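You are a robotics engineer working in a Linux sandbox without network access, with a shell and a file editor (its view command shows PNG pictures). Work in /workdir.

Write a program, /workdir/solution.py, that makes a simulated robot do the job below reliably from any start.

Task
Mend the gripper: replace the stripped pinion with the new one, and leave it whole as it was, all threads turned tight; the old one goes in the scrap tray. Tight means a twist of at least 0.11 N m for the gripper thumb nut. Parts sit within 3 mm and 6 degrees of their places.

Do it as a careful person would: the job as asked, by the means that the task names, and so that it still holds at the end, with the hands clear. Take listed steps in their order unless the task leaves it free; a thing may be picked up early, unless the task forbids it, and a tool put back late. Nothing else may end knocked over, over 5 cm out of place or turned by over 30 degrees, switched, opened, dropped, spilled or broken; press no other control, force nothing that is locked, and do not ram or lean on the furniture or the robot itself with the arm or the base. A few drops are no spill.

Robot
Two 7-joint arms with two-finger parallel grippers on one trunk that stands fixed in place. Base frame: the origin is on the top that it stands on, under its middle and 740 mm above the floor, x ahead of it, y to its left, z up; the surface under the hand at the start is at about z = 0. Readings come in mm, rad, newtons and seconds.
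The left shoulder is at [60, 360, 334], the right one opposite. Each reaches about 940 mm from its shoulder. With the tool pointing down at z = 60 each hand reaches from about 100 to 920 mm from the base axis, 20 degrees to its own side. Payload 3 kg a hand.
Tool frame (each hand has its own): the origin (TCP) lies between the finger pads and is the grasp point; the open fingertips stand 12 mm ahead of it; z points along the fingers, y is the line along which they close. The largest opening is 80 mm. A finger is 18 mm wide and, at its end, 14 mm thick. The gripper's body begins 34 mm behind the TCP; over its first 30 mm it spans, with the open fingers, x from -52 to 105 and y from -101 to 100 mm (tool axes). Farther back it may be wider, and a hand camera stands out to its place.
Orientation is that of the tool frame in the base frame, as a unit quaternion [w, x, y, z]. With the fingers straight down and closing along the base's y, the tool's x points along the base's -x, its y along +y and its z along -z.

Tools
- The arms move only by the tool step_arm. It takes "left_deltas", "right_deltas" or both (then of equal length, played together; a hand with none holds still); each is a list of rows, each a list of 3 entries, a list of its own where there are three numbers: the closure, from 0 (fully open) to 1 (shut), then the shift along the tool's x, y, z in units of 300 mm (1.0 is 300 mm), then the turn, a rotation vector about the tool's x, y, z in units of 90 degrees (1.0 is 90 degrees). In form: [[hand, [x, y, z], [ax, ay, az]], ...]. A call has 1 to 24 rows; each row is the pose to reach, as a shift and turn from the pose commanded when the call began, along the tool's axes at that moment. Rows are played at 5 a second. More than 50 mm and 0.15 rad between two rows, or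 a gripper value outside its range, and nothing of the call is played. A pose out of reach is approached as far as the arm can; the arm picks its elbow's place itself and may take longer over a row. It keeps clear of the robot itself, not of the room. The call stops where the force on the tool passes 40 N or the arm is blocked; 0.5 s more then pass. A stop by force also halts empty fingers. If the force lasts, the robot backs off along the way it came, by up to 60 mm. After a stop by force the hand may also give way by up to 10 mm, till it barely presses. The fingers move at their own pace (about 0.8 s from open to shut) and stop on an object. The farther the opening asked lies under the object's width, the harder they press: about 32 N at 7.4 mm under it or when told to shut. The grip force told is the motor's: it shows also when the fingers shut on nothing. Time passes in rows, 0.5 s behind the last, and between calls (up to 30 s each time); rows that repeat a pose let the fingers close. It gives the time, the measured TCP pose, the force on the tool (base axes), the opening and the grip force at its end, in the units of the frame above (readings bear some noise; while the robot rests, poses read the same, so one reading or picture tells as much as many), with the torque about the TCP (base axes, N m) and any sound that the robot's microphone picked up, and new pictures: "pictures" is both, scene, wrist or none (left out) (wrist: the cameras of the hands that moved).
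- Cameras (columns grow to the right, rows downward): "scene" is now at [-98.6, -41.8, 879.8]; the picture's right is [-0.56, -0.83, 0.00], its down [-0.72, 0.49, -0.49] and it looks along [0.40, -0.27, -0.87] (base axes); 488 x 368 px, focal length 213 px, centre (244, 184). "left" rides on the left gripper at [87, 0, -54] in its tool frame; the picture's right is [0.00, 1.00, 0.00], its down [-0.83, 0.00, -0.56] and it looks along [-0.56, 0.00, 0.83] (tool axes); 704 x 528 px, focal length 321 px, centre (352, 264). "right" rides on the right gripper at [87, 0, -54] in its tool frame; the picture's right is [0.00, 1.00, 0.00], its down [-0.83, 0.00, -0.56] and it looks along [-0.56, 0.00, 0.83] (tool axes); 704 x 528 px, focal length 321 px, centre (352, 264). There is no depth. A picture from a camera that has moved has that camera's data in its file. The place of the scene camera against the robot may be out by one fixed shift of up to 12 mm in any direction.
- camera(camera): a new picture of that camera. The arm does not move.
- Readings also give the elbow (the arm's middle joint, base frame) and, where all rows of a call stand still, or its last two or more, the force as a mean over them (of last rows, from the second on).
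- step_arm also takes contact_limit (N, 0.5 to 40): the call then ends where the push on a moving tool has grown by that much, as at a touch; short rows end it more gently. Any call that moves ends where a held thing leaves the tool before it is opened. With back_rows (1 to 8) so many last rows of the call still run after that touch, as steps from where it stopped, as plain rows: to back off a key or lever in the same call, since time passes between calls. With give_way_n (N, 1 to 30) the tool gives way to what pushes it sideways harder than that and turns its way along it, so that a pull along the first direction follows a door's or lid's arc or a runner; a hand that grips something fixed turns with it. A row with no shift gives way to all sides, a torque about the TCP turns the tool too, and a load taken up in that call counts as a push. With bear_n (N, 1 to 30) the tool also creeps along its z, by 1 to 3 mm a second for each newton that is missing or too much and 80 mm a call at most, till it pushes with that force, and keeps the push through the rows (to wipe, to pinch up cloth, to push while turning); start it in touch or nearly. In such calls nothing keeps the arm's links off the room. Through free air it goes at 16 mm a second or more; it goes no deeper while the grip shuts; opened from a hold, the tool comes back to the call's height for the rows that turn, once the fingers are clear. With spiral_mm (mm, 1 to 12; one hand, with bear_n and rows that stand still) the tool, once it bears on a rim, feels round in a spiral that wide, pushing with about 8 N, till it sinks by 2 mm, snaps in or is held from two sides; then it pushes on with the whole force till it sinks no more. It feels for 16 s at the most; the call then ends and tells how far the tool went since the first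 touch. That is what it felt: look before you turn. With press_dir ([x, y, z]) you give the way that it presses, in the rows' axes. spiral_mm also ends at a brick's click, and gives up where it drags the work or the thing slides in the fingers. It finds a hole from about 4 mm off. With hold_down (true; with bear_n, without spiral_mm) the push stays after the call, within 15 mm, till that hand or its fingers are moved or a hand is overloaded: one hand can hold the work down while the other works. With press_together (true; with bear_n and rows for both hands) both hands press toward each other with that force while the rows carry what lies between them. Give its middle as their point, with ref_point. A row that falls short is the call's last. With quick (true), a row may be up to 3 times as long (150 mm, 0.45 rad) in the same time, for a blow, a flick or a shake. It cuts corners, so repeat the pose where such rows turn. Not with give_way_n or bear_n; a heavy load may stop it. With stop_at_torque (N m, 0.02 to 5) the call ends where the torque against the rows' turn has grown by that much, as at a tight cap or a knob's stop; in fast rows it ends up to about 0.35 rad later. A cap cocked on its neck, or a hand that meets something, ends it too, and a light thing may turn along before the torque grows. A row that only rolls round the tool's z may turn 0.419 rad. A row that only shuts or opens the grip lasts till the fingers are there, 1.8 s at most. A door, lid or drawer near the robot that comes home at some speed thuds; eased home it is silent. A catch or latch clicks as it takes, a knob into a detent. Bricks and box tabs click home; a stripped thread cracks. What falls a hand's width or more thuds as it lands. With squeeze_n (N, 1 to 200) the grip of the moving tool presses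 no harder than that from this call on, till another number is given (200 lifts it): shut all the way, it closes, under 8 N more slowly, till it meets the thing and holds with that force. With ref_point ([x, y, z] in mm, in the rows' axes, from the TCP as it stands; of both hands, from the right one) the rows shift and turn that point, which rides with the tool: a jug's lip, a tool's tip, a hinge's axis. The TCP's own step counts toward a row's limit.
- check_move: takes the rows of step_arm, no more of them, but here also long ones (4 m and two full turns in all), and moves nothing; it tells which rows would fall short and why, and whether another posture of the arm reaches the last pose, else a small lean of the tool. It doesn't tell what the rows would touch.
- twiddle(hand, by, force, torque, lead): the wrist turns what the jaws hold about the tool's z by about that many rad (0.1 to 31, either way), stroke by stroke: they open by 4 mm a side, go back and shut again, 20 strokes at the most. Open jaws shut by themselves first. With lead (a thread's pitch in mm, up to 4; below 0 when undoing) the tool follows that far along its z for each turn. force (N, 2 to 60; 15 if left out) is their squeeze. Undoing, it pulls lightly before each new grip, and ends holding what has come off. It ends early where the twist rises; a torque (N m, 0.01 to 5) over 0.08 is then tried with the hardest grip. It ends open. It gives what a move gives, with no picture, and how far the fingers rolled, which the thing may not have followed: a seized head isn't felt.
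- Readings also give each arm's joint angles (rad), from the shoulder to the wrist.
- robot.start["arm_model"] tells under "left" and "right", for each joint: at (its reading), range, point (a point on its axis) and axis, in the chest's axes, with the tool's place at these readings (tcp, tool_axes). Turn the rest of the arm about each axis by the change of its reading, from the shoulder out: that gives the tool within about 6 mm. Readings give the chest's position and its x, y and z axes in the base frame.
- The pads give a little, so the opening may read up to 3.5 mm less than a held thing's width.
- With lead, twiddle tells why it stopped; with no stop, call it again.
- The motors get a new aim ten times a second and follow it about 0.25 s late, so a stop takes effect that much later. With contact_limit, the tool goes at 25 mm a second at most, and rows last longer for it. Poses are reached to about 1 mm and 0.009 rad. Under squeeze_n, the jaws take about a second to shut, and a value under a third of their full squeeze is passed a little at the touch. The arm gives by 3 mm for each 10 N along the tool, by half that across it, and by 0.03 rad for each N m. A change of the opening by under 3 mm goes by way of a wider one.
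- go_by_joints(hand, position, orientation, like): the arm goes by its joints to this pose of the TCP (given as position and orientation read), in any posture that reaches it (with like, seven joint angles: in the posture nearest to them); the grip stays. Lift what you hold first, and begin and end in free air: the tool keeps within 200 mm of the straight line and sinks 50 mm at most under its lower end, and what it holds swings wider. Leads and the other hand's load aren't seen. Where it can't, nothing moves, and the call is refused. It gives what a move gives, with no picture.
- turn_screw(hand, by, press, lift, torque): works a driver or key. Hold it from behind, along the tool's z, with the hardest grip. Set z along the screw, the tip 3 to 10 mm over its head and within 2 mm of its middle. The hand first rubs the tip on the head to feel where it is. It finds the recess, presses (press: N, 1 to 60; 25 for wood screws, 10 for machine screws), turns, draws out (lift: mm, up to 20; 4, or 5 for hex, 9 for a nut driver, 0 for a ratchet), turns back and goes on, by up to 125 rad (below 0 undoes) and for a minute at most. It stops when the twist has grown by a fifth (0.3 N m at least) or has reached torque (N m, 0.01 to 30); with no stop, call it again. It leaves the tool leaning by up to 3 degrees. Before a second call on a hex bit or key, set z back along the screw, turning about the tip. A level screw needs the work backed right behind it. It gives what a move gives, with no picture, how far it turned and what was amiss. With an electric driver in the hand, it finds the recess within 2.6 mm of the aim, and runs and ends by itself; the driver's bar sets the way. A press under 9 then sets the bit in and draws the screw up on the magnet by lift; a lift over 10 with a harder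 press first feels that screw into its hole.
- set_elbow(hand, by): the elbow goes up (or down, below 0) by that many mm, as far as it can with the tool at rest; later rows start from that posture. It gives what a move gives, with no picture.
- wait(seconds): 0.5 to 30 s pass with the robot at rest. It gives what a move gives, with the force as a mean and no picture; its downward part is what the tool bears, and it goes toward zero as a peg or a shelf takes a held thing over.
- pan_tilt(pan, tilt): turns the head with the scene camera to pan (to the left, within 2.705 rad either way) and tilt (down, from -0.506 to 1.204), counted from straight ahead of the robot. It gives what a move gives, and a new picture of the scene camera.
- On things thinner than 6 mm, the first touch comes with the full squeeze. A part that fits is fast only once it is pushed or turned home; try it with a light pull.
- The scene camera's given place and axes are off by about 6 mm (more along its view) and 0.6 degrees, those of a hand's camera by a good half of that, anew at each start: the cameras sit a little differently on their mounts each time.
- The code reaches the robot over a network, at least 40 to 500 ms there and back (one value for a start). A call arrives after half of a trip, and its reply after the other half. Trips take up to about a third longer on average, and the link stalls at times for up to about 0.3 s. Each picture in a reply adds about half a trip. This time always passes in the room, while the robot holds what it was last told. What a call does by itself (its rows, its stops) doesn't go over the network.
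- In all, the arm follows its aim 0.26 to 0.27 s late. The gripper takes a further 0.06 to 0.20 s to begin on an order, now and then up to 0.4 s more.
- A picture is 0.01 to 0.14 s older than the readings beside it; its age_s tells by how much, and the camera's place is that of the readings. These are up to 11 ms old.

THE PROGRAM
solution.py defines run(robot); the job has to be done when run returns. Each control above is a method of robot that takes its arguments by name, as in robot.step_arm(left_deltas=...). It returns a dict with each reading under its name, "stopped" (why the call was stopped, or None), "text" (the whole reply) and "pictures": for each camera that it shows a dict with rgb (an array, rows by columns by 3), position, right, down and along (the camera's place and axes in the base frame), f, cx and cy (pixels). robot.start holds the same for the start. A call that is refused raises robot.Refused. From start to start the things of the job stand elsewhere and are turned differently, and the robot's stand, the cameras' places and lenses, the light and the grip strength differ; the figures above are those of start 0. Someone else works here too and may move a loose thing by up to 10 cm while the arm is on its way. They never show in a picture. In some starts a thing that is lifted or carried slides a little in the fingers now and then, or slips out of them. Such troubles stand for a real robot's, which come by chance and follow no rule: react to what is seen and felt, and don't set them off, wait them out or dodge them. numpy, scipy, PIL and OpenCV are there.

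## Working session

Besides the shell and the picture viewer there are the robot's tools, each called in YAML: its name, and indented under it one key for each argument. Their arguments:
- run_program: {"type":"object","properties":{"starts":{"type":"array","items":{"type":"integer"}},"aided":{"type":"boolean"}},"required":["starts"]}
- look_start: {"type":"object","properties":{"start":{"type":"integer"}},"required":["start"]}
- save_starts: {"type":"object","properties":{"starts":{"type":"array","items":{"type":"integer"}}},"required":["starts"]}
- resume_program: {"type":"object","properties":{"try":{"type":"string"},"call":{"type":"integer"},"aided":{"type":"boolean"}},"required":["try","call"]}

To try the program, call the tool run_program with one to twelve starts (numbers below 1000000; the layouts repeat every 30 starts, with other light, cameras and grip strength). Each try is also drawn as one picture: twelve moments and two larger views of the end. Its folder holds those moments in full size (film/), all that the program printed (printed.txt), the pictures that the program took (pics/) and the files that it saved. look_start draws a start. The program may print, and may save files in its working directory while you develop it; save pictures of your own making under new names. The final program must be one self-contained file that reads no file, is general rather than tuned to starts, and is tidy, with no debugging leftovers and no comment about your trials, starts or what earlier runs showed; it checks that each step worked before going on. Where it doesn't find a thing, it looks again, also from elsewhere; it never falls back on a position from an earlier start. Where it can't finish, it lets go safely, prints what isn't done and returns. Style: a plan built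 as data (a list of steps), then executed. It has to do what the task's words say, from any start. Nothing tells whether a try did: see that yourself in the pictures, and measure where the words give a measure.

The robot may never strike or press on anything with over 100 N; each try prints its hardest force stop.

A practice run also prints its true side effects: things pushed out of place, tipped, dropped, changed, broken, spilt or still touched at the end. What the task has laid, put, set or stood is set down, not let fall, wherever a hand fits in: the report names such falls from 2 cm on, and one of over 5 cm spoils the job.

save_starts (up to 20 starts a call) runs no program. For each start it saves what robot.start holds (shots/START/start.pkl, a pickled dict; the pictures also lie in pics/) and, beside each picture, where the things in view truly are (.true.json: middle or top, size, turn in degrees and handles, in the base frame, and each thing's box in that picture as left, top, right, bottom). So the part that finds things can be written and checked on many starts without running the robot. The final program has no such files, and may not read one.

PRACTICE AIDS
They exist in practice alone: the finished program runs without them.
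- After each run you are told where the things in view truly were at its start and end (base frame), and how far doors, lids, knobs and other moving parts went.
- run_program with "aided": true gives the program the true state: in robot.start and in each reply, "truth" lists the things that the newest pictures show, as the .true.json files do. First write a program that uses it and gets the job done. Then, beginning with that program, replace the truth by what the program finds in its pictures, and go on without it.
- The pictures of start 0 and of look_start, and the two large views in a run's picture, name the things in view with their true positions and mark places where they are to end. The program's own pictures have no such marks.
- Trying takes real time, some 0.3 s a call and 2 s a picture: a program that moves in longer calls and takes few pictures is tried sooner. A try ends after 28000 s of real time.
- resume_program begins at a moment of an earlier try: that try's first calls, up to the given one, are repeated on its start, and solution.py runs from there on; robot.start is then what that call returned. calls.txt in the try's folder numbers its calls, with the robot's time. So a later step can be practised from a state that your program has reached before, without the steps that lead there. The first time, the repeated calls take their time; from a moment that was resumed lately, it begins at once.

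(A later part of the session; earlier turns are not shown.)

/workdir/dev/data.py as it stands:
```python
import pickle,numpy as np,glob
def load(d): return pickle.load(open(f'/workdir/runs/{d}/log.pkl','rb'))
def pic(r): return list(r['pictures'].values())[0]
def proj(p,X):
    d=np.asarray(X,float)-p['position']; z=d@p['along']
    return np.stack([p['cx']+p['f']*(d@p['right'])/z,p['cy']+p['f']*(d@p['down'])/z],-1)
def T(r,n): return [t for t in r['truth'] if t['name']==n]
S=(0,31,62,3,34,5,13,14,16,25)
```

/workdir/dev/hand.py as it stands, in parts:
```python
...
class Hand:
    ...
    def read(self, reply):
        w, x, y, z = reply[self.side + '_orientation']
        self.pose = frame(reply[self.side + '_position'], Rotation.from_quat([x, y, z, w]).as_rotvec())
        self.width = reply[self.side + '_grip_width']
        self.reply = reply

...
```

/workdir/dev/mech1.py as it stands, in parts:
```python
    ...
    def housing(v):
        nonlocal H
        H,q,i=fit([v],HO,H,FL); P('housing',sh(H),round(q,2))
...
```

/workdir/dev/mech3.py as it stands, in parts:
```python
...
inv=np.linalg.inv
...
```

View /tmp/m1.png

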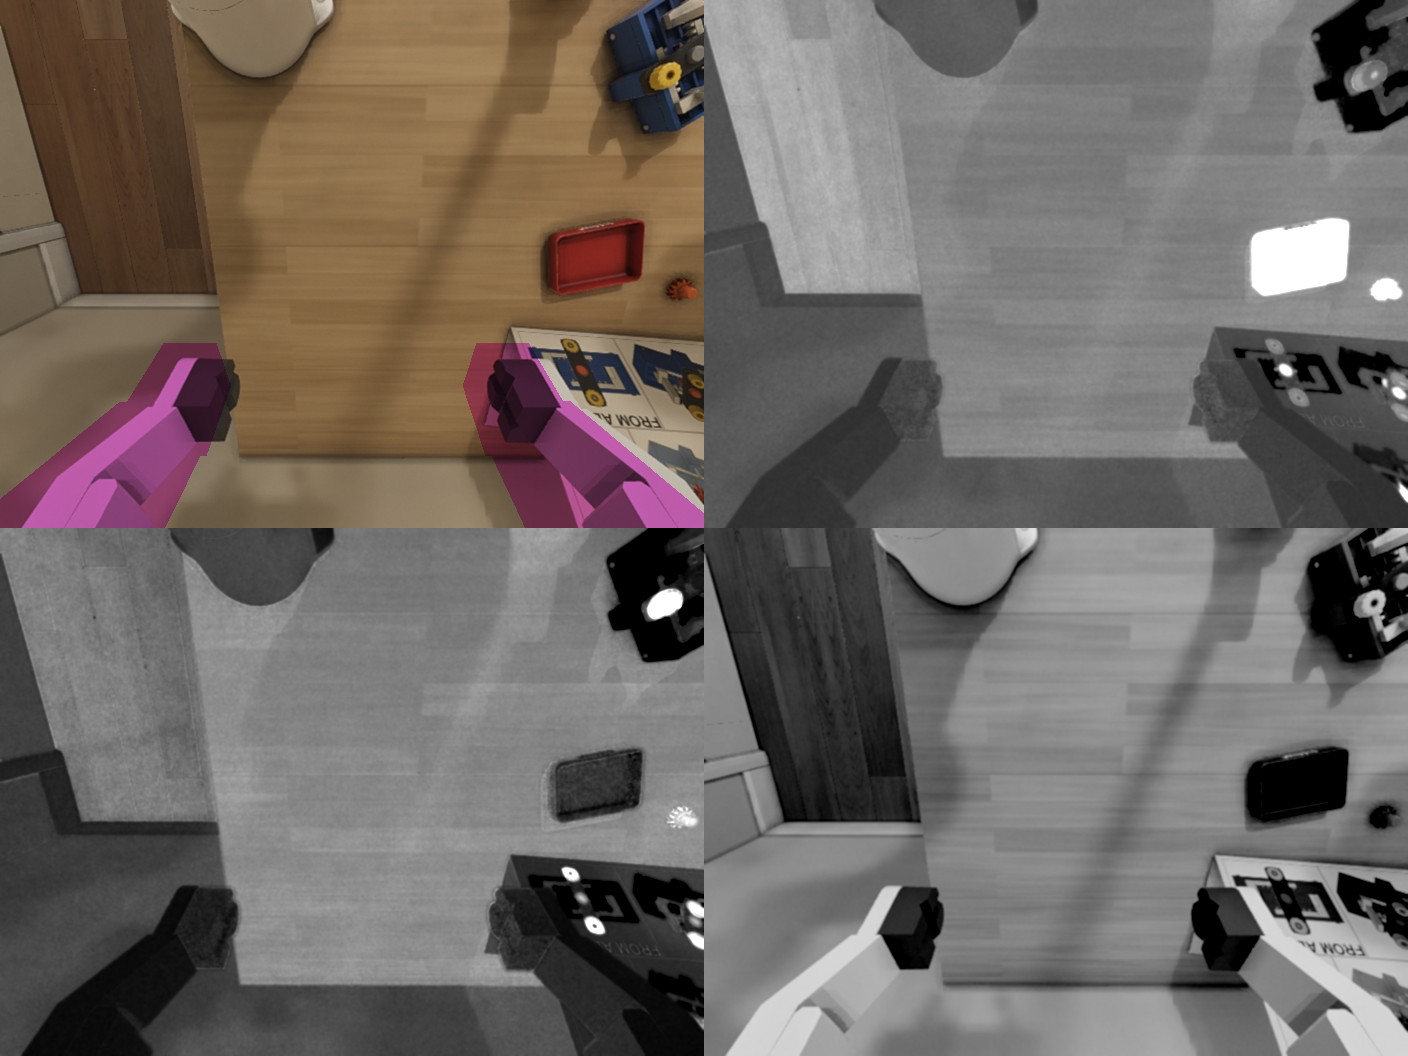

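```bash
mkdir -p /workdir/dev/src; cd /workdir/dev/src; cat > a_geometry.py <<'E'
"""Mend the gripper on the bench: put the new pinion in place of the stripped one.

The hand cameras find the things by colour and measure them by fitting their outlines.
Lengths are in mm and angles in rad; a pose is a 4 x 4 matrix in the base frame.
"""
from dataclasses import dataclass

import cv2
import numpy as np
from numpy.linalg import inv, norm
from scipy import ndimage
from scipy.optimize import least_squares
from scipy.spatial.transform import Rotation

PI = np.pi


class Fault(Exception):
    """A step has not worked out; it may be tried again."""


# ---------------------------------------------------------------- Poses

def frame(position=(0, 0, 0), turn=(0, 0, 0)):
    pose = np.eye(4)
    pose[:3, :3] = Rotation.from_rotvec(turn).as_matrix()
    pose[:3, 3] = position
    return pose


def flat(x, y, z, yaw=0.0):
    return frame((x, y, z), (0, 0, yaw))


def pointing(position, yaw, pitch=0.0):
    """A tool that points down; at yaw 0 its camera is on the robot's side."""
    return flat(*position, yaw) @ frame(turn=(0, PI + pitch, 0))


def raised(pose, by):
    return frame((0, 0, by)) @ pose


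def drawn_back(tool, by):
    return tool @ frame((0, 0, -by))


def carry(pose, points):
    return np.asarray(points, float) @ pose[:3, :3].T + pose[:3, 3]


def heading(pose):
    return np.arctan2(-pose[0, 1], pose[1, 1])


def tilt(pose):
    return np.arccos(np.clip(pose[2, 2], -1, 1))


def rotvec(pose):
    return Rotation.from_matrix(pose[:3, :3]).as_rotvec()


def apart(a, b):
    return norm(a[:2, 3] - b[:2, 3])


def wrap(angle, period=2 * PI):
    return (angle + period / 2) % period - period / 2


# ---------------------------------------------------------------- Shapes

def circle(radius, x=0.0):
    angles = np.arange(24) * PI / 12
    return np.c_[x + radius * np.cos(angles), radius * np.sin(angles)]


def oblong(half_x, half_y, corner=0.0, x=0.0, y=0.0):
    arc = np.linspace(0, PI / 2, 5) if corner else np.zeros(1)
    return np.vstack([np.c_[x + sx * (half_x - corner) + corner * np.cos(arc + k * PI / 2),
                            y + sy * (half_y - corner) + corner * np.sin(arc + k * PI / 2)]
                      for k, (sx, sy) in enumerate(((1, 1), (-1, 1), (-1, -1), (1, -1)))])


def ring(outline, z):
    return np.c_[outline, np.full(len(outline), z)]


def prism(outline, low, high, upper=None):
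    return np.stack([ring(outline, low), ring(outline if upper is None else upper, high)])


def sides(corners):
    return list(zip(corners, np.roll(corners, 1, 0)))


def along_edges(edges, spacing):
    """Points along the edges, and the edges' direction at each."""
    points, tangents = [], []
    for a, b in edges:
        n = int(np.ceil(norm(b - a) / spacing))
        points += [a + (b - a) * (i + 0.5) / n for i in range(n)]
        tangents += [(b - a) / norm(b - a)] * n
    return np.array(points), np.array(tangents)


class Shape:
    """A thing's looks: convex solids of one colour, with bores through them and sharp rims on them.

    It looks the same again after a turn by `period` (0: round). `fair` is the share of its
    outline that a picture has to bear out.
    """

    def __init__(self, colour, solids, period, fair, spacing, bores=(), rims=()):
        self.colour, self.solids, self.bores, self.period, self.fair = colour, solids, bores, period, fair
        self.edges = along_edges([edge for low, high in [*solids, *bores]
                                  for edge in [*zip(low, high), *sides(low), *sides(high)]], spacing)
        self.rims = along_edges([edge for rim in rims for edge in sides(rim)], spacing) if rims else None
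        self.points = self.edges[0]
        self.height = self.points[:, 2].max()
        self.radius = norm(self.points[:, :2], axis=1).max()
        self.yaws = np.arange(0, period, PI / 12) if period else [0.0]


TOOTH = np.array([[12.2, -2.05], [14.5, -1.85], [17.3, -0.65], [17.3, 0.65], [14.5, 1.85], [12.2, 2.05]])
GEAR = [prism(circle(12.8), 1, 9.5), prism(circle(7.9), 9.5, 23), prism(circle(7.9), 23, 24.1, circle(6.8)),
        *(carry(flat(0, 0, 0, k * PI / 6), prism(TOOTH, 1, 9.5)) for k in range(12))]
NEW_PINION = Shape('orange', GEAR, PI / 6, 0.55, 1.2)
OLD_PINION = Shape('grey', GEAR, PI / 6, 0.4, 1.2)
NUT = Shape('yellow', [prism(circle(7), 0, 5.5), prism(circle(11.85), 5.5, 15.2),
                       prism(circle(11.85), 15.2, 15.9, circle(11.1))], 0, 0.6, 1.5)
BRIDGE = Shape('black', [prism(oblong(50, 14, 6), 0.3, 7.7)], PI, 0.4, 2,
               bores=[prism(circle(radius, x), 0.3, 7.7) for radius, x in ((3.5, -40), (8.3, 0), (3.5, 40))])
HOUSING = Shape('blue', [prism(oblong(69.6, 30.5), 0.2, 47), prism(oblong(11.6, 49.5), 0.2, 47)], PI, 0.33, 3,
                rims=[ring(oblong(69.8, 30.6), 47), ring(oblong(66, 25.4), 47)])
TRAY = Shape('red', [prism(oblong(60, 45, 10), 0, 24)], PI, 0.35, 3)

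E
cat > b_vision.py <<'E'

# ---------------------------------------------------------------- Seeing

def sample(image, pixels, order=1):
    return ndimage.map_coordinates(image, [pixels[..., 1], pixels[..., 0]], order=order)


def morph(mask, operation, size):
    kernel = cv2.getStructuringElement(cv2.MORPH_ELLIPSE, (int(size) | 1,) * 2)
    return cv2.morphologyEx(mask.astype(np.uint8), operation, kernel) > 0


def patches(mask, least):
    """The connected patches of a mask that have at least so many pixels."""
    count, labels, stats, _ = cv2.connectedComponentsWithStats(mask.astype(np.uint8))
    return [labels == k for k in range(1, count) if stats[k, cv2.CC_STAT_AREA] >= least]


class View:
    """One picture with its camera. Tints are taken against the bench's wood, which cancels the light."""
    FINE = 3

    def __init__(self, picture, mount, fingers):
        axes = Rotation.from_matrix(np.c_[picture['right'], picture['down'], picture['along']])
        self.given = frame(picture['position'], axes.as_rotvec())
        self.pose = self.given @ mount
        self.f, self.centre = picture['f'], np.array([picture['cx'], picture['cy']]) - 0.5
        self.rgb = picture['rgb'].astype(np.float32)
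        self.size = self.rgb.shape[:2]
        self.clear = self.draw(fingers, fine=1) == 0
        log = np.log(cv2.GaussianBlur(self.rgb, (0, 0), 0.8) + 6)
        tints = np.stack([log[..., 0] - log[..., 1], log[..., 1] - log[..., 2], log[..., 1]])
        woody = (abs(tints[0] - 0.23) < 0.12) & (abs(tints[1] - 0.38) < 0.2)
        if not woody.any():
            raise Fault('the bench is not in the picture')
        red, warm, self.light = tints - np.median(tints[:, woody], 1)[:, None, None]
        cool = -red - warm
        tests = {'yellow': [(warm - 0.25) / 0.12, (0.25 - red) / 0.1],
                 'orange': [(red - 0.24) / 0.1, (warm + 0.02) / 0.08],
                 'red': [(red - 0.42) / 0.15, (0.02 - warm) / 0.08],
                 'blue': [(cool - 0.8) / 0.2],
                 'grey': [(cool - 0.2) / 0.1, (0.8 - cool) / 0.15],
                 'black': [(cool - 0.2) / 0.1, (0.8 - cool) / 0.15, (-0.5 - self.light) / 0.2],
                 'white': [(cool - 0.15) / 0.1, (self.light + 0.45) / 0.2],
                 'wood': [(0.13 - abs(red)) / 0.05, (0.15 - abs(cool)) / 0.05 + 2 * (cool < 0)]}
        self.colours = {name: np.clip(np.min(test, 0), -1, 1) * self.clear for name, test in tests.items()}

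    def project(self, points, camera=None):
        rays = carry(inv(self.pose if camera is None else camera), points)
        return self.centre + self.f * rays[..., :2] / np.maximum(rays[..., 2:], 1)

    def ray(self, pixel):
        ray = self.pose[:3, :3] @ np.r_[(pixel - self.centre) / self.f, 1]
        return ray / norm(ray)

    def on_level(self, pixel, z):
        ray = self.ray(pixel)
        return self.pose[:3, 3] + ray * (z - self.pose[2, 3]) / min(ray[2], -1e-3)

    def draw(self, solids, bores=(), fine=FINE):
        """The mask of what the solids cover, at `fine` times the picture's size."""
        def hull(points):
            pixels = (self.project(points.reshape(-1, 3)) + 0.5) * fine - 0.5
            return cv2.convexHull(np.clip(pixels, -1e4, 1e4).astype(np.float32))

        mask = np.zeros(np.multiply(self.size, fine), np.uint8)
        for solid in solids:
            cv2.fillConvexPoly(mask, np.int32(np.round(hull(solid))), 1)
        for low, high in bores:
            area, through = cv2.intersectConvexConvex(hull(low), hull(high))
            if area > 0:
                cv2.fillConvexPoly(mask, np.int32(np.round(through)), 0)
        return mask

    def cover(self, shape, pose):
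        return (self.draw([carry(pose, solid) for solid in shape.solids], fine=1) > 0) & self.clear

    def sightings(self, shape):
        """(likeness, rough pose) of the patches on the bench that could be the shape, the best first."""
        by_wood = morph(morph(self.colours['wood'] > 0, cv2.MORPH_OPEN, 5), cv2.MORPH_DILATE, 11)
        mask = np.zeros(self.size, bool)
        for patch in patches(self.colours[shape.colour] > 0, 25):
            if by_wood[morph(patch, cv2.MORPH_GRADIENT, 3)].mean() > 0.15:
                mask |= patch
        found = []
        for patch in patches(morph(mask, cv2.MORPH_CLOSE, 0.4 * shape.radius * self.f / self.pose[2, 3]), 60):
            patch = ndimage.binary_fill_holes(patch)
            x, y, _ = self.on_level(np.array(ndimage.center_of_mass(patch))[::-1], shape.height / 2)
            poses = [flat(x, y, 0, yaw) for yaw in shape.yaws]
            likeness = [(cover & patch).sum() / (cover | patch).sum() for cover in (self.cover(shape, p) for p in poses)]
            if max(likeness) > 0.35:
                found.append((max(likeness), poses[np.argmax(likeness)]))
        return sorted(found, key=lambda sighting: -sighting[0])

    def outline(self, shape, pose, reach):
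        """Seek the picture's edges within `reach` pixels of the shape's outline.

        Gives the shape's points that have an edge, their normals in the picture, where the edges
        lie along these, and how many points were tried.
        """
        on_rims = shape.rims is not None and reach <= 3
        points, tangents = shape.rims if on_rims else shape.edges
        at = self.project(carry(pose, points))
        along = self.project(carry(pose, points + 0.1 * tangents)) - at
        normal = along[:, ::-1] * (1, -1) / (norm(along, axis=1)[:, None] + 1e-9)
        keep = sample(self.clear, at, 0)
        if not on_rims:
            mask = self.draw([carry(pose, s) for s in shape.solids], [carry(pose, b) for b in shape.bores])
            inner, outer = (sample(mask, (at + s * normal + 0.5) * self.FINE - 0.5, 0).astype(int) for s in (-0.4, 0.4))
            keep &= inner != outer
            normal *= (inner - outer)[:, None]
        points, at, normal = points[keep], at[keep], normal[keep]

        steps = np.arange(-reach - 2, reach + 2.01, 0.25)
        across = at[:, None] + steps[:, None] * normal[:, None]
        colour = sample(self.colours[shape.colour], across)
        slope = sum(ndimage.gaussian_filter1d(sample(self.rgb[..., c], across), 2.5, order=1) ** 2 for c in range(3))
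        shifts, middle = steps[8:-8], slope[:, 8:-8]
        if on_rims:
            peak = (middle >= slope[:, 7:-9]) & (middle > slope[:, 9:-7]) & (middle > 1)
            score = peak * middle ** 0.5 * np.exp(-(shifts / reach) ** 2) * (colour.max(1, keepdims=True) > 0)
        else:
            total = np.cumsum(colour, 1)
            inside, outside = (total[:, 8:-8] - total[:, :-16]) / 8, (total[:, 8:-8] - total[:, 16:]) / 8
            score = (np.minimum(inside, outside) > 0.1) * (inside + outside + 0.5 - 0.5 * abs(shifts) / reach)
        rough = shifts[score.argmax(1)]
        weight = slope ** 2 * np.exp(-((steps - rough[:, None]) / (0.8 if on_rims else 1.5)) ** 4) + 1e-30
        place = (at * normal).sum(1) + weight @ steps / weight.sum(1)
        found = score.max(1) > 0
        return points[found], normal[found], place[found], len(points)


@dataclass
class Match:
    pose: np.ndarray
    quality: float
    good: bool
    mount: np.ndarray


ON_LEVEL = (10, 10, 0, 0, 0, 0.2)
ANY_WAY = (10, 10, 10, 0.3, 0.3, 0.3)
NEAR, WIDE = (12, 6, 3, 2, 2), (40, 25, 12, 6, 4, 3, 2, 2)


def fit(views, shape, pose, freedom, reaches=NEAR, axes=None, calibrate=False):
    """Move the shape till its outline lies on the edges in the views.

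    `freedom` is the likely shift and turn along `axes` (the base's, if none are given).
    With `calibrate`, the camera's seat on the hand is fitted along with it.
    """
    axes = frame(pose[:3, 3]) if axes is None else axes
    spread = np.r_[freedom, np.array([4, 4, 4, 0.006, 0.006, 0.006]) * calibrate]
    free = np.flatnonzero(spread)

    def unpack(x):
        move = np.zeros(12)
        move[free] = x * spread[free]
        return axes @ frame(move[:3], move[3:6]) @ inv(axes) @ pose, frame(move[6:9], move[9:])

    def cameras(mount):
        return [view.given @ mount if calibrate else view.pose for view in views]

    def misfit(x):
        moved, mount = unpack(x)
        return np.concatenate([(view.project(carry(moved, points), camera) * normal).sum(1) - place
                               for view, camera, (points, normal, place, _) in zip(views, cameras(mount), edges)])

    def cost(x, scale):
        error = misfit(x)
        return np.r_[error / (1 + (error / scale) ** 2) ** 0.25 / 1.5, x]

    x = np.zeros(len(free))
    for reach in reaches:
        edges = [view.outline(shape, unpack(x)[0], reach) for view in views]
        x = least_squares(cost, x, max_nfev=12, args=(0.25 * reach,)).x
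        for view, camera in zip(views, cameras(unpack(x)[1])):
            view.pose = camera
    quality = (abs(misfit(x)) < 1.2).sum() / max(sum(edge[3] for edge in edges), 20)
    return Match(unpack(x)[0], quality, quality >= shape.fair, unpack(x)[1])


def best(matches):
    return max(matches, key=lambda match: match.quality)


class Bench:
    """A map from the overview: where the bench is bare, and how high things stand on it."""
    CELL = 5
    LEAFLET_SLOPE, LEAFLET_TOP, CLUTTER_TOP = 1.9, 280, 75

    def __init__(self, views, housing):
        self.cells = np.moveaxis(np.mgrid[100:750:self.CELL, -750:750:self.CELL, :1], 0, -1)[:, :, 0].astype(float)
        seen, taken, white, dull = np.zeros((4, *self.cells.shape[:2]), bool)
        for view in views:
            pixels = view.project(self.cells)
            plain = (view.colours['wood'] > 0) & (ndimage.gaussian_gradient_magnitude(view.light, 1.2) < 0.04)
            seen |= sample(view.clear, pixels, 0)
            taken |= sample(morph(view.clear & ~plain, cv2.MORPH_DILATE, 3), pixels, 0)
            white |= sample(view.colours['white'], pixels) > 0
            dull |= sample(view.colours['grey'], pixels) > 0
        self.room = ndimage.distance_transform_edt(np.pad(seen & ~taken, 1))[1:-1, 1:-1] * self.CELL

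        ahead = self.cells[..., 0] > 220
        clutter = morph(dull, cv2.MORPH_OPEN, 5) & ahead & (norm(self.cells - housing[:3, 3], axis=2) > 230)
        sheets = morph(ndimage.binary_fill_holes(morph(white & ahead, cv2.MORPH_CLOSE, 3)), cv2.MORPH_OPEN, 9)
        behind = np.cumsum(sum(patches(sheets, 600), np.zeros_like(seen)), 0) > 0
        ramp = np.minimum(np.cumsum(behind, 0) * self.CELL * self.LEAFLET_SLOPE, self.LEAFLET_TOP)
        self.heights = np.maximum(ndimage.maximum_filter1d(ramp, 7, axis=1), clutter * ~behind * self.CLUTTER_TOP)
        self.tops = np.dstack([self.cells[..., :2], self.heights])[self.heights > 0]

E
cd ..; cat > tools.py <<'E'
import pickle,glob,json,time,numpy as np
np.set_printoptions(precision=2,suppress=True,linewidth=200)
for f in sorted(glob.glob('/workdir/dev/src/*.py')): exec(compile(open(f).read(),f,'exec'))
from data import load,pic,T,S
CAM=frame((87,0,-54)); CAM[:3,:3]=np.c_[[0,1,0],[-.8273,0,-.5618],[-.5618,0,.8273]]
def view_of(p,width=80,mount=np.eye(4)):
    c=np.eye(4); c[:3,:3]=np.c_[p['right'],p['down'],p['along']]; c[:3,3]=p['position']; tool=c@inv(CAM); w=width/2-2
    f=[carry(tool,s*np.array([1,k,1])) for k in (1,-1) for s in (prism(oblong(12.5,11,y=w+9.5),-9,15.5),prism(oblong(14,17,y=w+22),-40,-6,oblong(13,11,y=w+11)))]
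    return View(p,mount,f)
def sheet(ims,cols,size=400,out='/tmp/m1.png',h=None):
    h=h or size
    W=np.zeros((h*((len(ims)+cols-1)//cols),size*cols,3),np.uint8)
    for k,im in enumerate(ims):
        s=min(size/im.shape[1],h/im.shape[0]); im=cv2.resize(im,None,fx=s,fy=s,interpolation=cv2.INTER_AREA if s<1 else cv2.INTER_CUBIC)[:h,:size]
        W[k//cols*h:k//cols*h+im.shape[0],k%cols*size:k%cols*size+im.shape[1]]=im
    cv2.imwrite(out,W[...,::-1])
def dots(v,shape,pose,pad=25,k=4,reach=3):
    p,n,d,_=v.outline(shape,pose,reach); at=v.project(carry(pose,p)); e=at+n*(d-(at*n).sum(1))[:,None]
    al=v.project(carry(pose,shape.points)); lo=np.maximum(al.min(0)-pad,0).astype(int); hi=(al.max(0)+pad).astype(int)
    im=cv2.resize(np.uint8(255*(v.rgb[lo[1]:hi[1],lo[0]:hi[0]]/255.)**.6),None,fx=k,fy=k,interpolation=cv2.INTER_CUBIC)
    for a,b in zip(at,e):
        cv2.circle(im,tuple(np.int32((a-lo+.5)*k)),2,(0,255,255),-1); cv2.circle(im,tuple(np.int32((b-lo+.5)*k)),2,(255,0,255),-1)
    return im
E
cat > t8.py <<'E'
from tools import *
ims=[]
for s in S:
    L=dict(load(f'007_start{s}')[:3]); t0=time.time()
    V=[view_of(pic(L[k])) for k in ('sl','sr')]
    tr={t['name']:t for k in ('sl','sr') for t in L[k]['truth']}
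    o=[]
    for shape,n in ((HOUSING,'gripper housing'),(TRAY,'scrap tray'),(NEW_PINION,'pinion')):
        sg=sorted([x for v in V for x in v.sightings(shape)],key=lambda x:-x[0])
        o.append([(round(l,2),round(norm(p[:2,3]-tr[n]['centre'][:2])),round(np.degrees(wrap(heading(p)-np.radians(tr[n]['yaw']),shape.period)))) for l,p in sg])
        if shape is HOUSING: H=sg[0][1]
    B=Bench(V,H); print(s,*o,round(time.time()-t0,1))
    im=np.dstack([np.clip(B.heights,0,255),np.clip(B.room*3,0,255),(B.room==0)*120]).astype(np.uint8)
    im=cv2.resize(im,None,fx=3,fy=3,interpolation=cv2.INTER_NEAREST)
    l=tr['gripper leaflet']; c=carry(flat(*l['centre'][:2],0,np.radians(l['yaw'])),ring(oblong(210,96.5),0))
    cv2.polylines(im,[np.int32(np.c_[(c[:,1]+750)*.6,(c[:,0]-100)*.6])],True,(255,255,255),1)
    ims.append(im)
sheet(ims,2,900,h=390)
E
python3 t8.py
```

```text
Traceback (most recent call last):
  File "/workdir/dev/t8.py", line 11, in <module>
    if shape is HOUSING: H=sg[0][1]
                           ~~^^^
IndexError: list index out of range
```

View /tmp/m1.png

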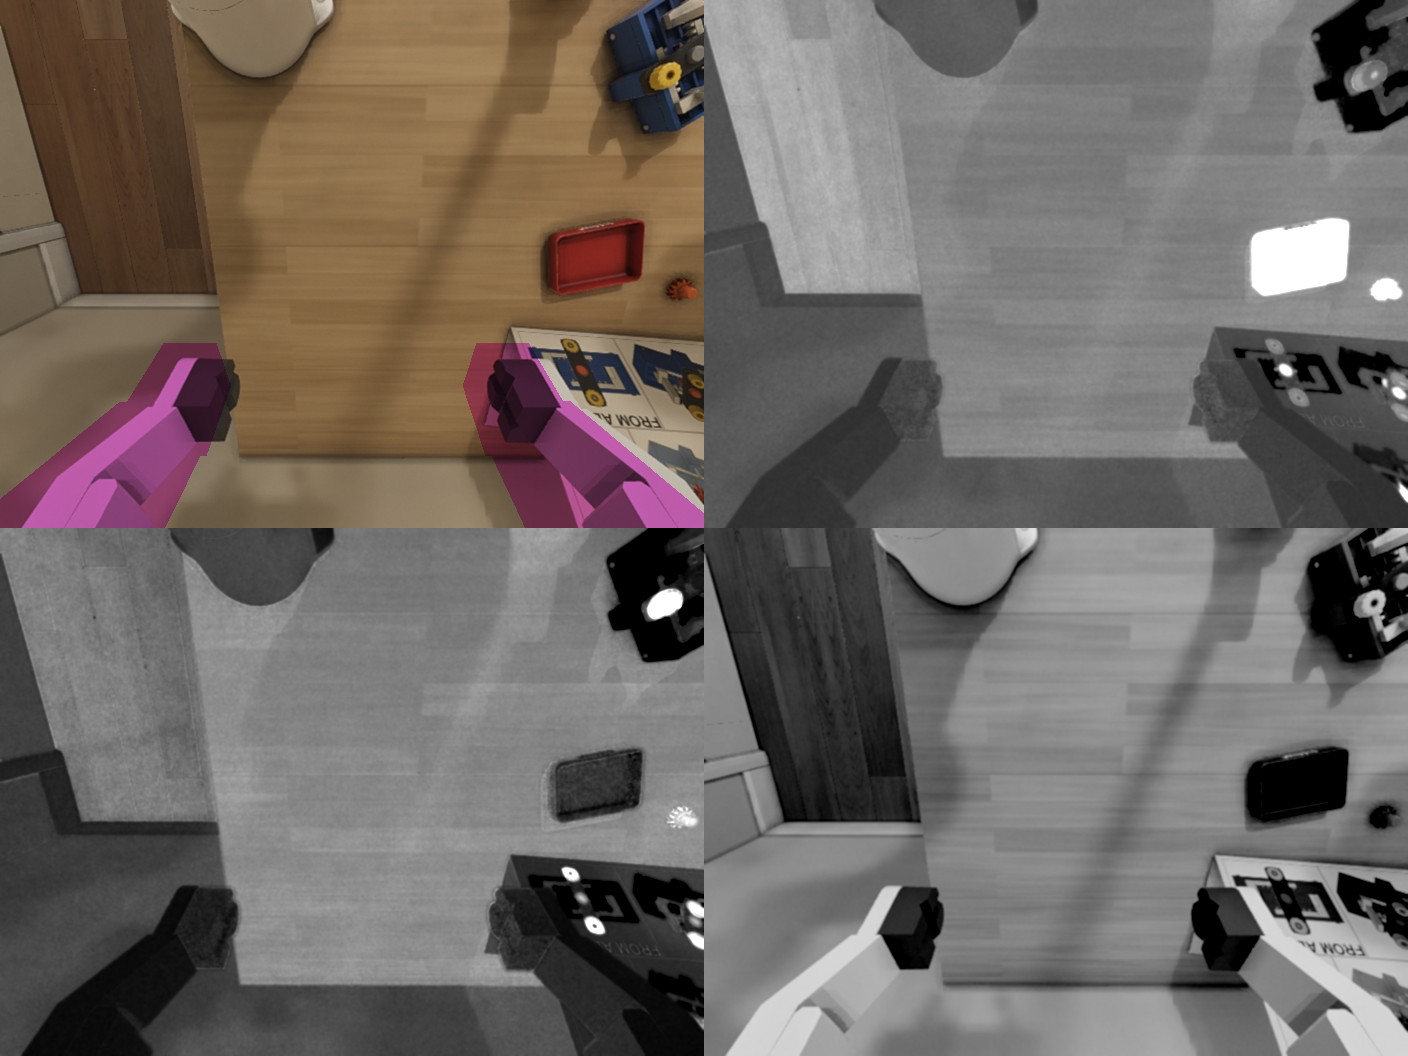

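```bash
cd /workdir/dev; sed -i "s|'blue': \[(cool - 0.8) / 0.2\],|'blue': [(cool - np.clip(cool, 0.3, 0.8)) / 0.2],|" src/b_vision.py; grep -n "'blue'" src/b_vision.py
cat > t9.py <<'E'
from tools import *
L=dict(load('007_start0')[:3]); v=view_of(pic(L['sr']))
im=np.dstack([v.colours['wood']>0,v.colours['white']>0,v.colours['blue']>0]).astype(np.uint8)*255
sheet([v.rgb.astype(np.uint8),im],2,704,h=528)
print(v.pose, v.clear.mean(), v.sightings(HOUSING), v.sightings(TRAY))
E
python3 t9.py
```

```text
41:                 'blue': [(cool - np.clip(cool, 0.3, 0.8)) / 0.2],
[[   0.      0.96    0.29  233.  ]
 [   1.     -0.     -0.   -239.5 ]
 [  -0.      0.29   -0.96  456.4 ]
 [   0.      0.      0.      1.  ]] 0.8417753529614325 [] [(np.float64(0.9030670821715597), array([[  -0.26,   -0.97,    0.  ,  347.45],
       [   0.97,   -0.26,    0.  , -509.35],
       [   0.  ,    0.  ,    1.  ,    0.  ],
       [   0.  ,    0.  ,    0.  ,    1.  ]]))]
```

View /tmp/m1.png

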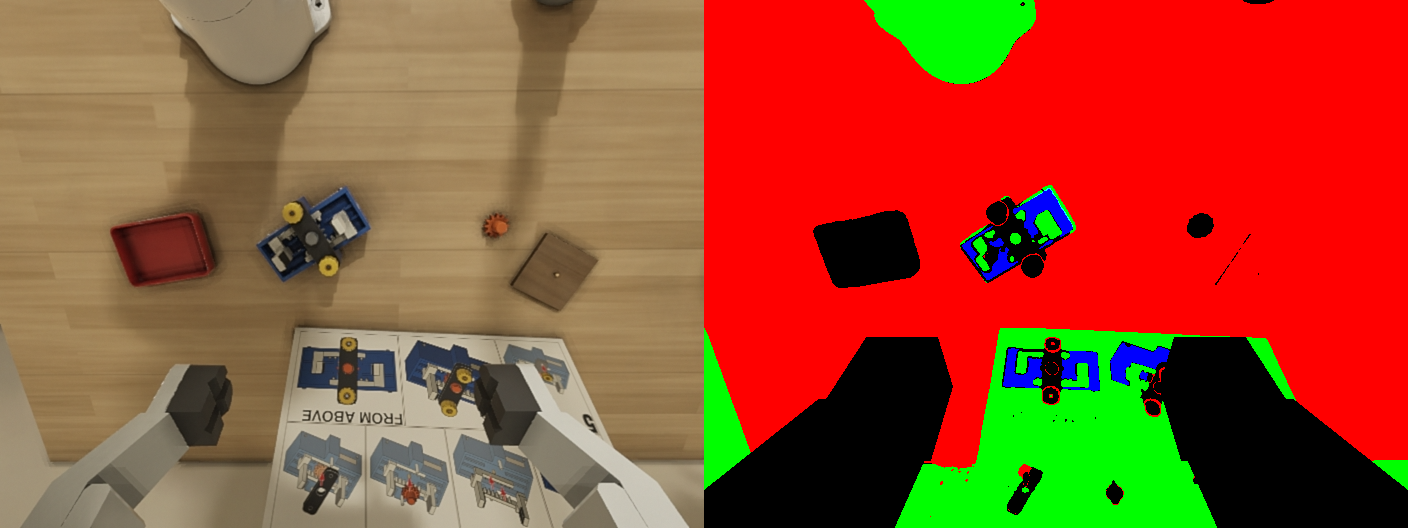

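```bash
cd /workdir/dev; python3 - <<'E'
p='src/b_vision.py'; s=open(p).read()
s=s.replace("""        for patch in patches(morph(mask, cv2.MORPH_CLOSE, 0.4 * shape.radius * self.f / self.pose[2, 3]), 60):
            patch = ndimage.binary_fill_holes(patch)
""","""        for group in patches(morph(mask, cv2.MORPH_DILATE, 0.7 * shape.radius * self.f / self.pose[2, 3]), 60):
            hull = cv2.convexHull(cv2.findNonZero(np.uint8(group & mask)))
            patch = cv2.fillConvexPoly(np.zeros(self.size, np.uint8), hull, 1) > 0
""")
open(p,'w').write(s)
E
python3 t8.py
```

```text
Traceback (most recent call last):
  File "/workdir/dev/t8.py", line 10, in <module>
    o.append([(round(l,2),round(norm(p[:2,3]-tr[n]['centre'][:2])),round(np.degrees(wrap(heading(p)-np.radians(tr[n]['yaw']),shape.period)))) for l,p in sg])
                                             ~~^^^
KeyError: 'scrap tray'
```

```bash
cd /workdir/dev; python3 - <<'E'
s=open('t8.py').read()
s=s.replace("tr={t['name']:t for k in ('sl','sr') for t in L[k]['truth']}","tr={t['name']:t for k in ('sl','sr','ss') for t in L[k]['truth']}; tr.setdefault('scrap tray',dict(centre=[0,0],yaw=0))")
s=s.replace("(round(l,2),","(round(float(l),2),")
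open('t8.py','w').write(s)
E
python3 t8.py
```

```text
0 [(0.83, 4, -2)] [(0.91, 616, -75)] [(0.79, 0, 14), (0.77, 9, 14)] 0.1
31 [(0.85, 4, -3), (0.83, 10, -3)] [(0.95, 1, -1), (0.61, 23, -1)] [(0.84, 1, 10), (0.76, 7, 10)] 0.2
62 [(0.88, 11, 1), (0.82, 4, 1)] [(0.9, 10, 8), (0.86, 5, -7)] [(0.77, 5, 1), (0.77, 5, -14)] 0.1
3 [(0.85, 3, 2), (0.85, 10, 2)] [(0.94, 5, 5), (0.85, 3, 5)] [(0.81, 8, -15)] 0.1
34 [(0.82, 2, 5), (0.43, 51, 5)] [(0.92, 3, 2)] [(0.78, 4, 13), (0.77, 3, -2)] 0.1
5 [(0.85, 3, -3), (0.84, 6, -3)] [(0.96, 2, 0), (0.92, 4, 0)] [(0.76, 8, 1), (0.76, 6, -14)] 0.1Traceback (most recent call last):
  File "/workdir/dev/t8.py", line 15, in <module>
    l=tr['gripper leaflet']; c=carry(flat(*l['centre'][:2],0,np.radians(l['yaw'])),ring(oblong(210,96.5),0))
      ~~^^^^^^^^^^^^^^^^^^^
KeyError: 'gripper leaflet'
```

```bash
cd /workdir/dev; python3 - <<'E'
s=open('t8.py').read()
s=s.replace("tr.setdefault('scrap tray'","tr={**{t['name']:t for t in json.load(open(f'/workdir/shots/{s%30}/pics/000_scene.true.json'))['things']},**tr}; tr.setdefault('scrap tray'")
open('t8.py','w').write(s)
E
python3 t8.py
```

```text
0 [(0.83, 4, -2)] [(0.91, 3, 5)] [(0.79, 0, 14), (0.77, 9, 14)] 0.2
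31 [(0.85, 4, -3), (0.83, 10, -3)] [(0.95, 1, -1), (0.61, 23, -1)] [(0.84, 1, 10), (0.76, 7, 10)] 0.2
62 [(0.88, 11, 1), (0.82, 4, 1)] [(0.9, 10, 8), (0.86, 5, -7)] [(0.77, 5, 1), (0.77, 5, -14)] 0.1
3 [(0.85, 3, 2), (0.85, 10, 2)] [(0.94, 5, 5), (0.85, 3, 5)] [(0.81, 8, -15)] 0.1
34 [(0.82, 2, 5), (0.43, 51, 5)] [(0.92, 3, 2)] [(0.78, 4, 13), (0.77, 3, -2)] 0.1
5 [(0.85, 3, -3), (0.84, 6, -3)] [(0.96, 2, 0), (0.92, 4, 0)] [(0.76, 8, 1), (0.76, 6, -14)] 0.1
13 [(0.82, 3, 11), (0.79, 8, -4)] [(0.95, 5, 3), (0.92, 12, 3)] [(0.8, 2, -10), (0.76, 6, -10)] 0.1
14 [(0.87, 3, 6), (0.84, 4, 6)] [(0.91, 8, -6)] [(0.79, 2, -14), (0.76, 2, -14)] 0.1
16 [(0.87, 0, -1), (0.77, 8, -1)] [(0.92, 1, -7), (0.83, 16, -7)] [(0.81, 3, -10), (0.65, 5, 5)] 0.1
25 [(0.74, 11, -7), (0.52, 31, -7)] [(0.91, 6, -8), (0.45, 42, 7)] [(0.8, 1, 12), (0.76, 9, 12)] 0.1
```

View /tmp/m1.png

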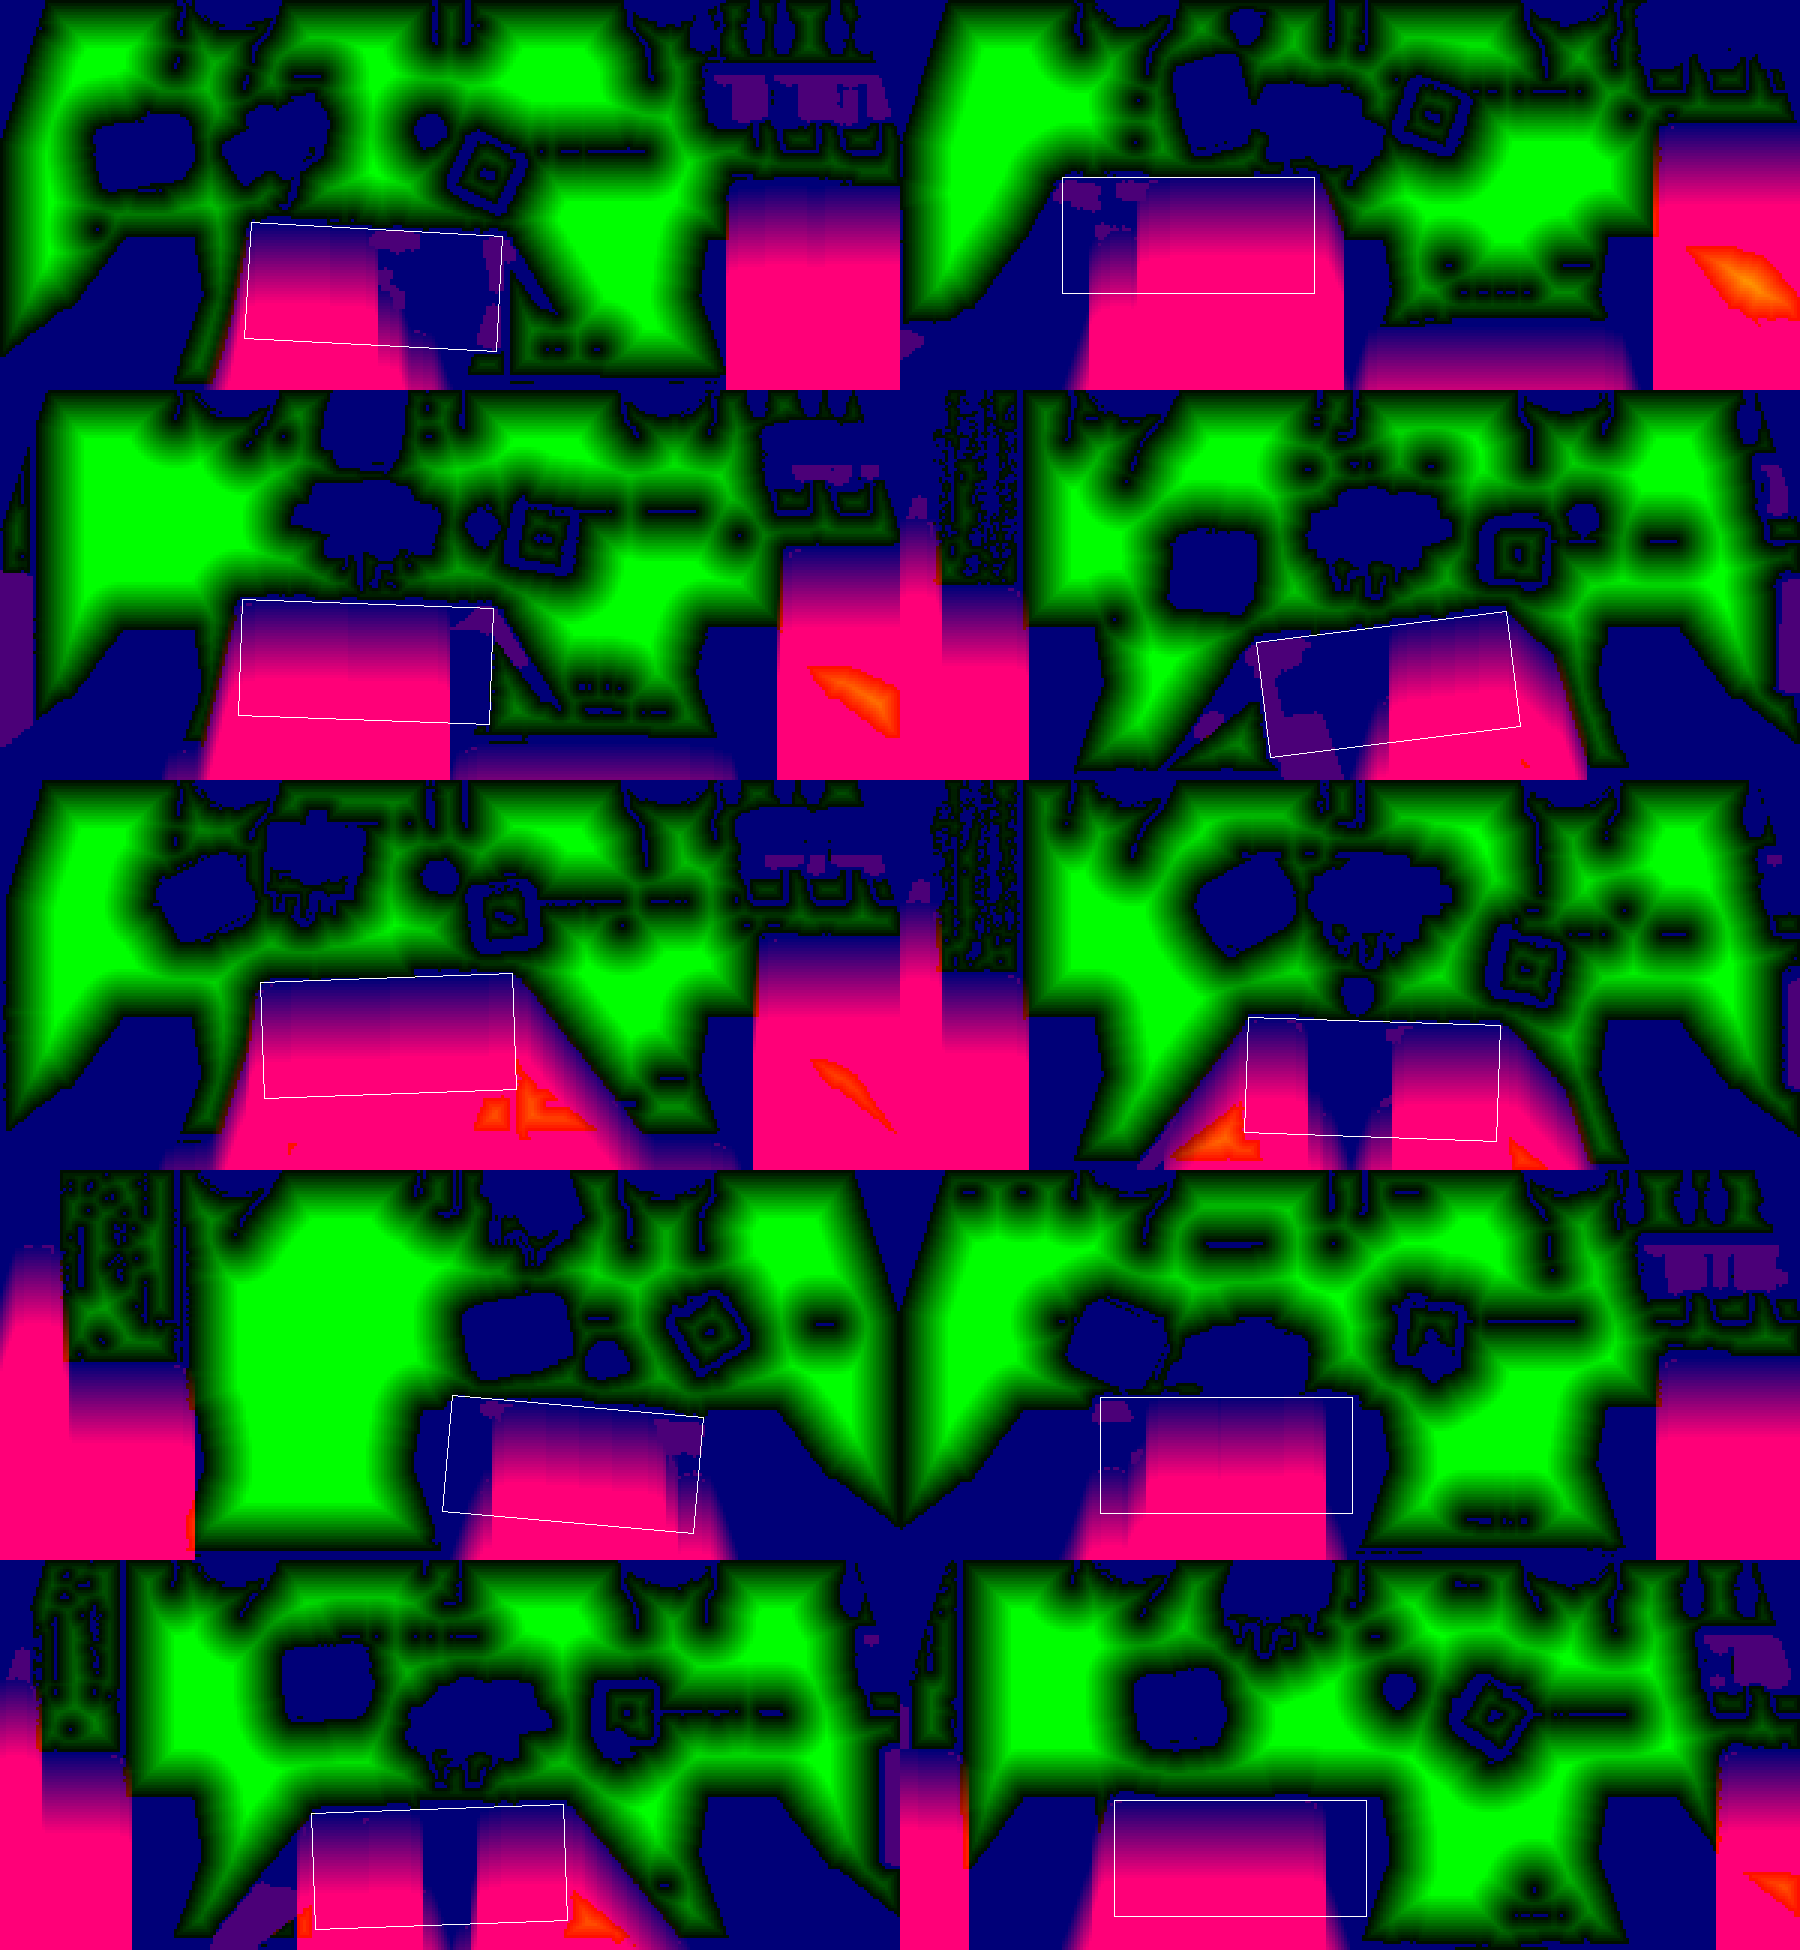

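```bash
cd /workdir; ls runs/009_start2; head -c 600 runs/009_start2/calls.txt; echo; cat runs/*/calls.txt | grep -io "stop[a-z]*[: ].*" | sed 's/[0-9.]\+/N/g' | cut -c1-200 | sort | uniq -c | sort -rn | head -20; cd dev; python3 - <<'E'
import pickle,glob,re,collections
c=collections.Counter()
for f in glob.glob('/workdir/runs/009*/log.pkl'):
    fix,L=pickle.load(open(f,'rb'))
    for t in L:
        s=t[1].get('stopped')
        if s: c[re.sub(r'[\d.]+','N',s)]+=1
    print(L[-1][1].keys()); print(L[-1][2][:900])
print(c)
E
grep -h "left the\|held" ../runs/*/out.txt ../runs/*/printed.txt | cut -c1-260 | grep -i "left the" | head -3
```

```text
calls.txt
film
film.png
log.pkl
out.txt
pics
printed.txt
solution.py
1 1.1 s step_arm
2 2.4 s step_arm
3 3.8 s step_arm
4 6.2 s step_arm
5 8.3 s step_arm
6 11.4 s step_arm
7 13.0 s step_arm
8 16.1 s step_arm
9 19.1 s step_arm
10 20.8 s step_arm
11 22.2 s step_arm
12 23.2 s step_arm
13 24.1 s step_arm
14 25.2 s step_arm
15 26.2 s step_arm
16 27.1 s step_arm
17 28.1 s step_arm
18 29.0 s step_arm
19 29.9 s step_arm
20 30.9 s step_arm
21 31.8 s step_arm
22 32.8 s step_arm
23 33.7 s step_arm
24 34.7 s step_arm
25 35.6 s step_arm
26 36.6 s step_arm
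27 37.5 s step_arm
28 38.5 s step_arm
29 39.4 s step_arm
30 40.4 s step_arm
31 44.8 s step_arm
32 45.9 s step_arm
33 46.
dict_keys(['stopped', 'text', 'taken', 'truth', 'pictures'])
time_s: 321.7
left_position: [310.3, -117.8, 108.4]
left_orientation: [0.001, 0.136, 0.991, -0.001]
left_wrist_force: [-0.1, 0.0, 0.0]
left_ft_torque: [0.0, 0.0, 0.03]
left_grip_width: 39.8
left_grip_force: 0.2
left_joint angles: [1.264, 0.349, -0.168, 2.262, 0.113, 0.534, 0.738]
left_elbow: [129.6, 187.0, 603.8]
right_position: [302.6, -500.3, 378.4]
right_orientation: [0.0, 0.0, 1.0, 0.0]
right_wrist_force: [0.2, 0.4, -0.7]
right_ft_torque: [0.01, 0.02, 0.03]
right_grip_width: 79.9
right_grip_force: 0.0
right_joint angles: [-0.379, -0.922, -0.115, 2.714, -0.094, 1.349, -0.428]
right_elbow: [-133.2, -295.5, 589.6]
left joints allow a turn about the tool's z of: [5.061, -1.92]
chest position: [0.1, 0.0, 334.0]
chest axes: [[1.0, 0.0, 0.0], [0.0, 1.0, 0.0], [0.0, 0.0, 1.0]]
head pan, tilt: [0.023, 1.215]
dict_keys(['stopped', 'text', 'taken', 'truth', 'pictures'])
time_s: 360.1
left_position: [311.7, -117.4, 110.1]
left_orientation: [-0.001, 0.135, 0.991, -0.001]
left_wrist_force: [-0.2, -0.3, -0.7]
left_ft_torque: [-0.02, 0.04, 0.01]
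left_grip_width: 39.7
left_grip_force: 0.0
left_joint angles: [1.457, 0.367, -0.358, 2.255, 0.246, 0.555, 0.641]
left_elbow: [109.4, 178.1, 599.9]
right_position: [299.5, -499.6, 380.0]
right_orientation: [0.0, 0.0, 1.0, 0.0]
right_wrist_force: [0.3, -0.5, 0.3]
right_ft_torque: [0.02, -0.04, 0.0]
right_grip_width: 80.2
right_grip_force: 0.1
right_joint angles: [-0.272, -0.948, -0.199, 2.712, -0.164, 1.37, -0.356]
right_elbow: [-147.1, -319.5, 585.4]
left joints allow a turn about the tool's z of: [5.061, -1.92]
chest position: [0.3, -0.1, 334.1]
chest axes: [[1.0, 0.0, 0.0], [0.0, 1.0, 0.0], [0.0, 0.0, 1.0]]
head pan, tilt: [-0.248, 1.173]
Counter()
stopped stopped in row 3 (left hand): the held thing left the tool; the commanded pose is now the measured one
```

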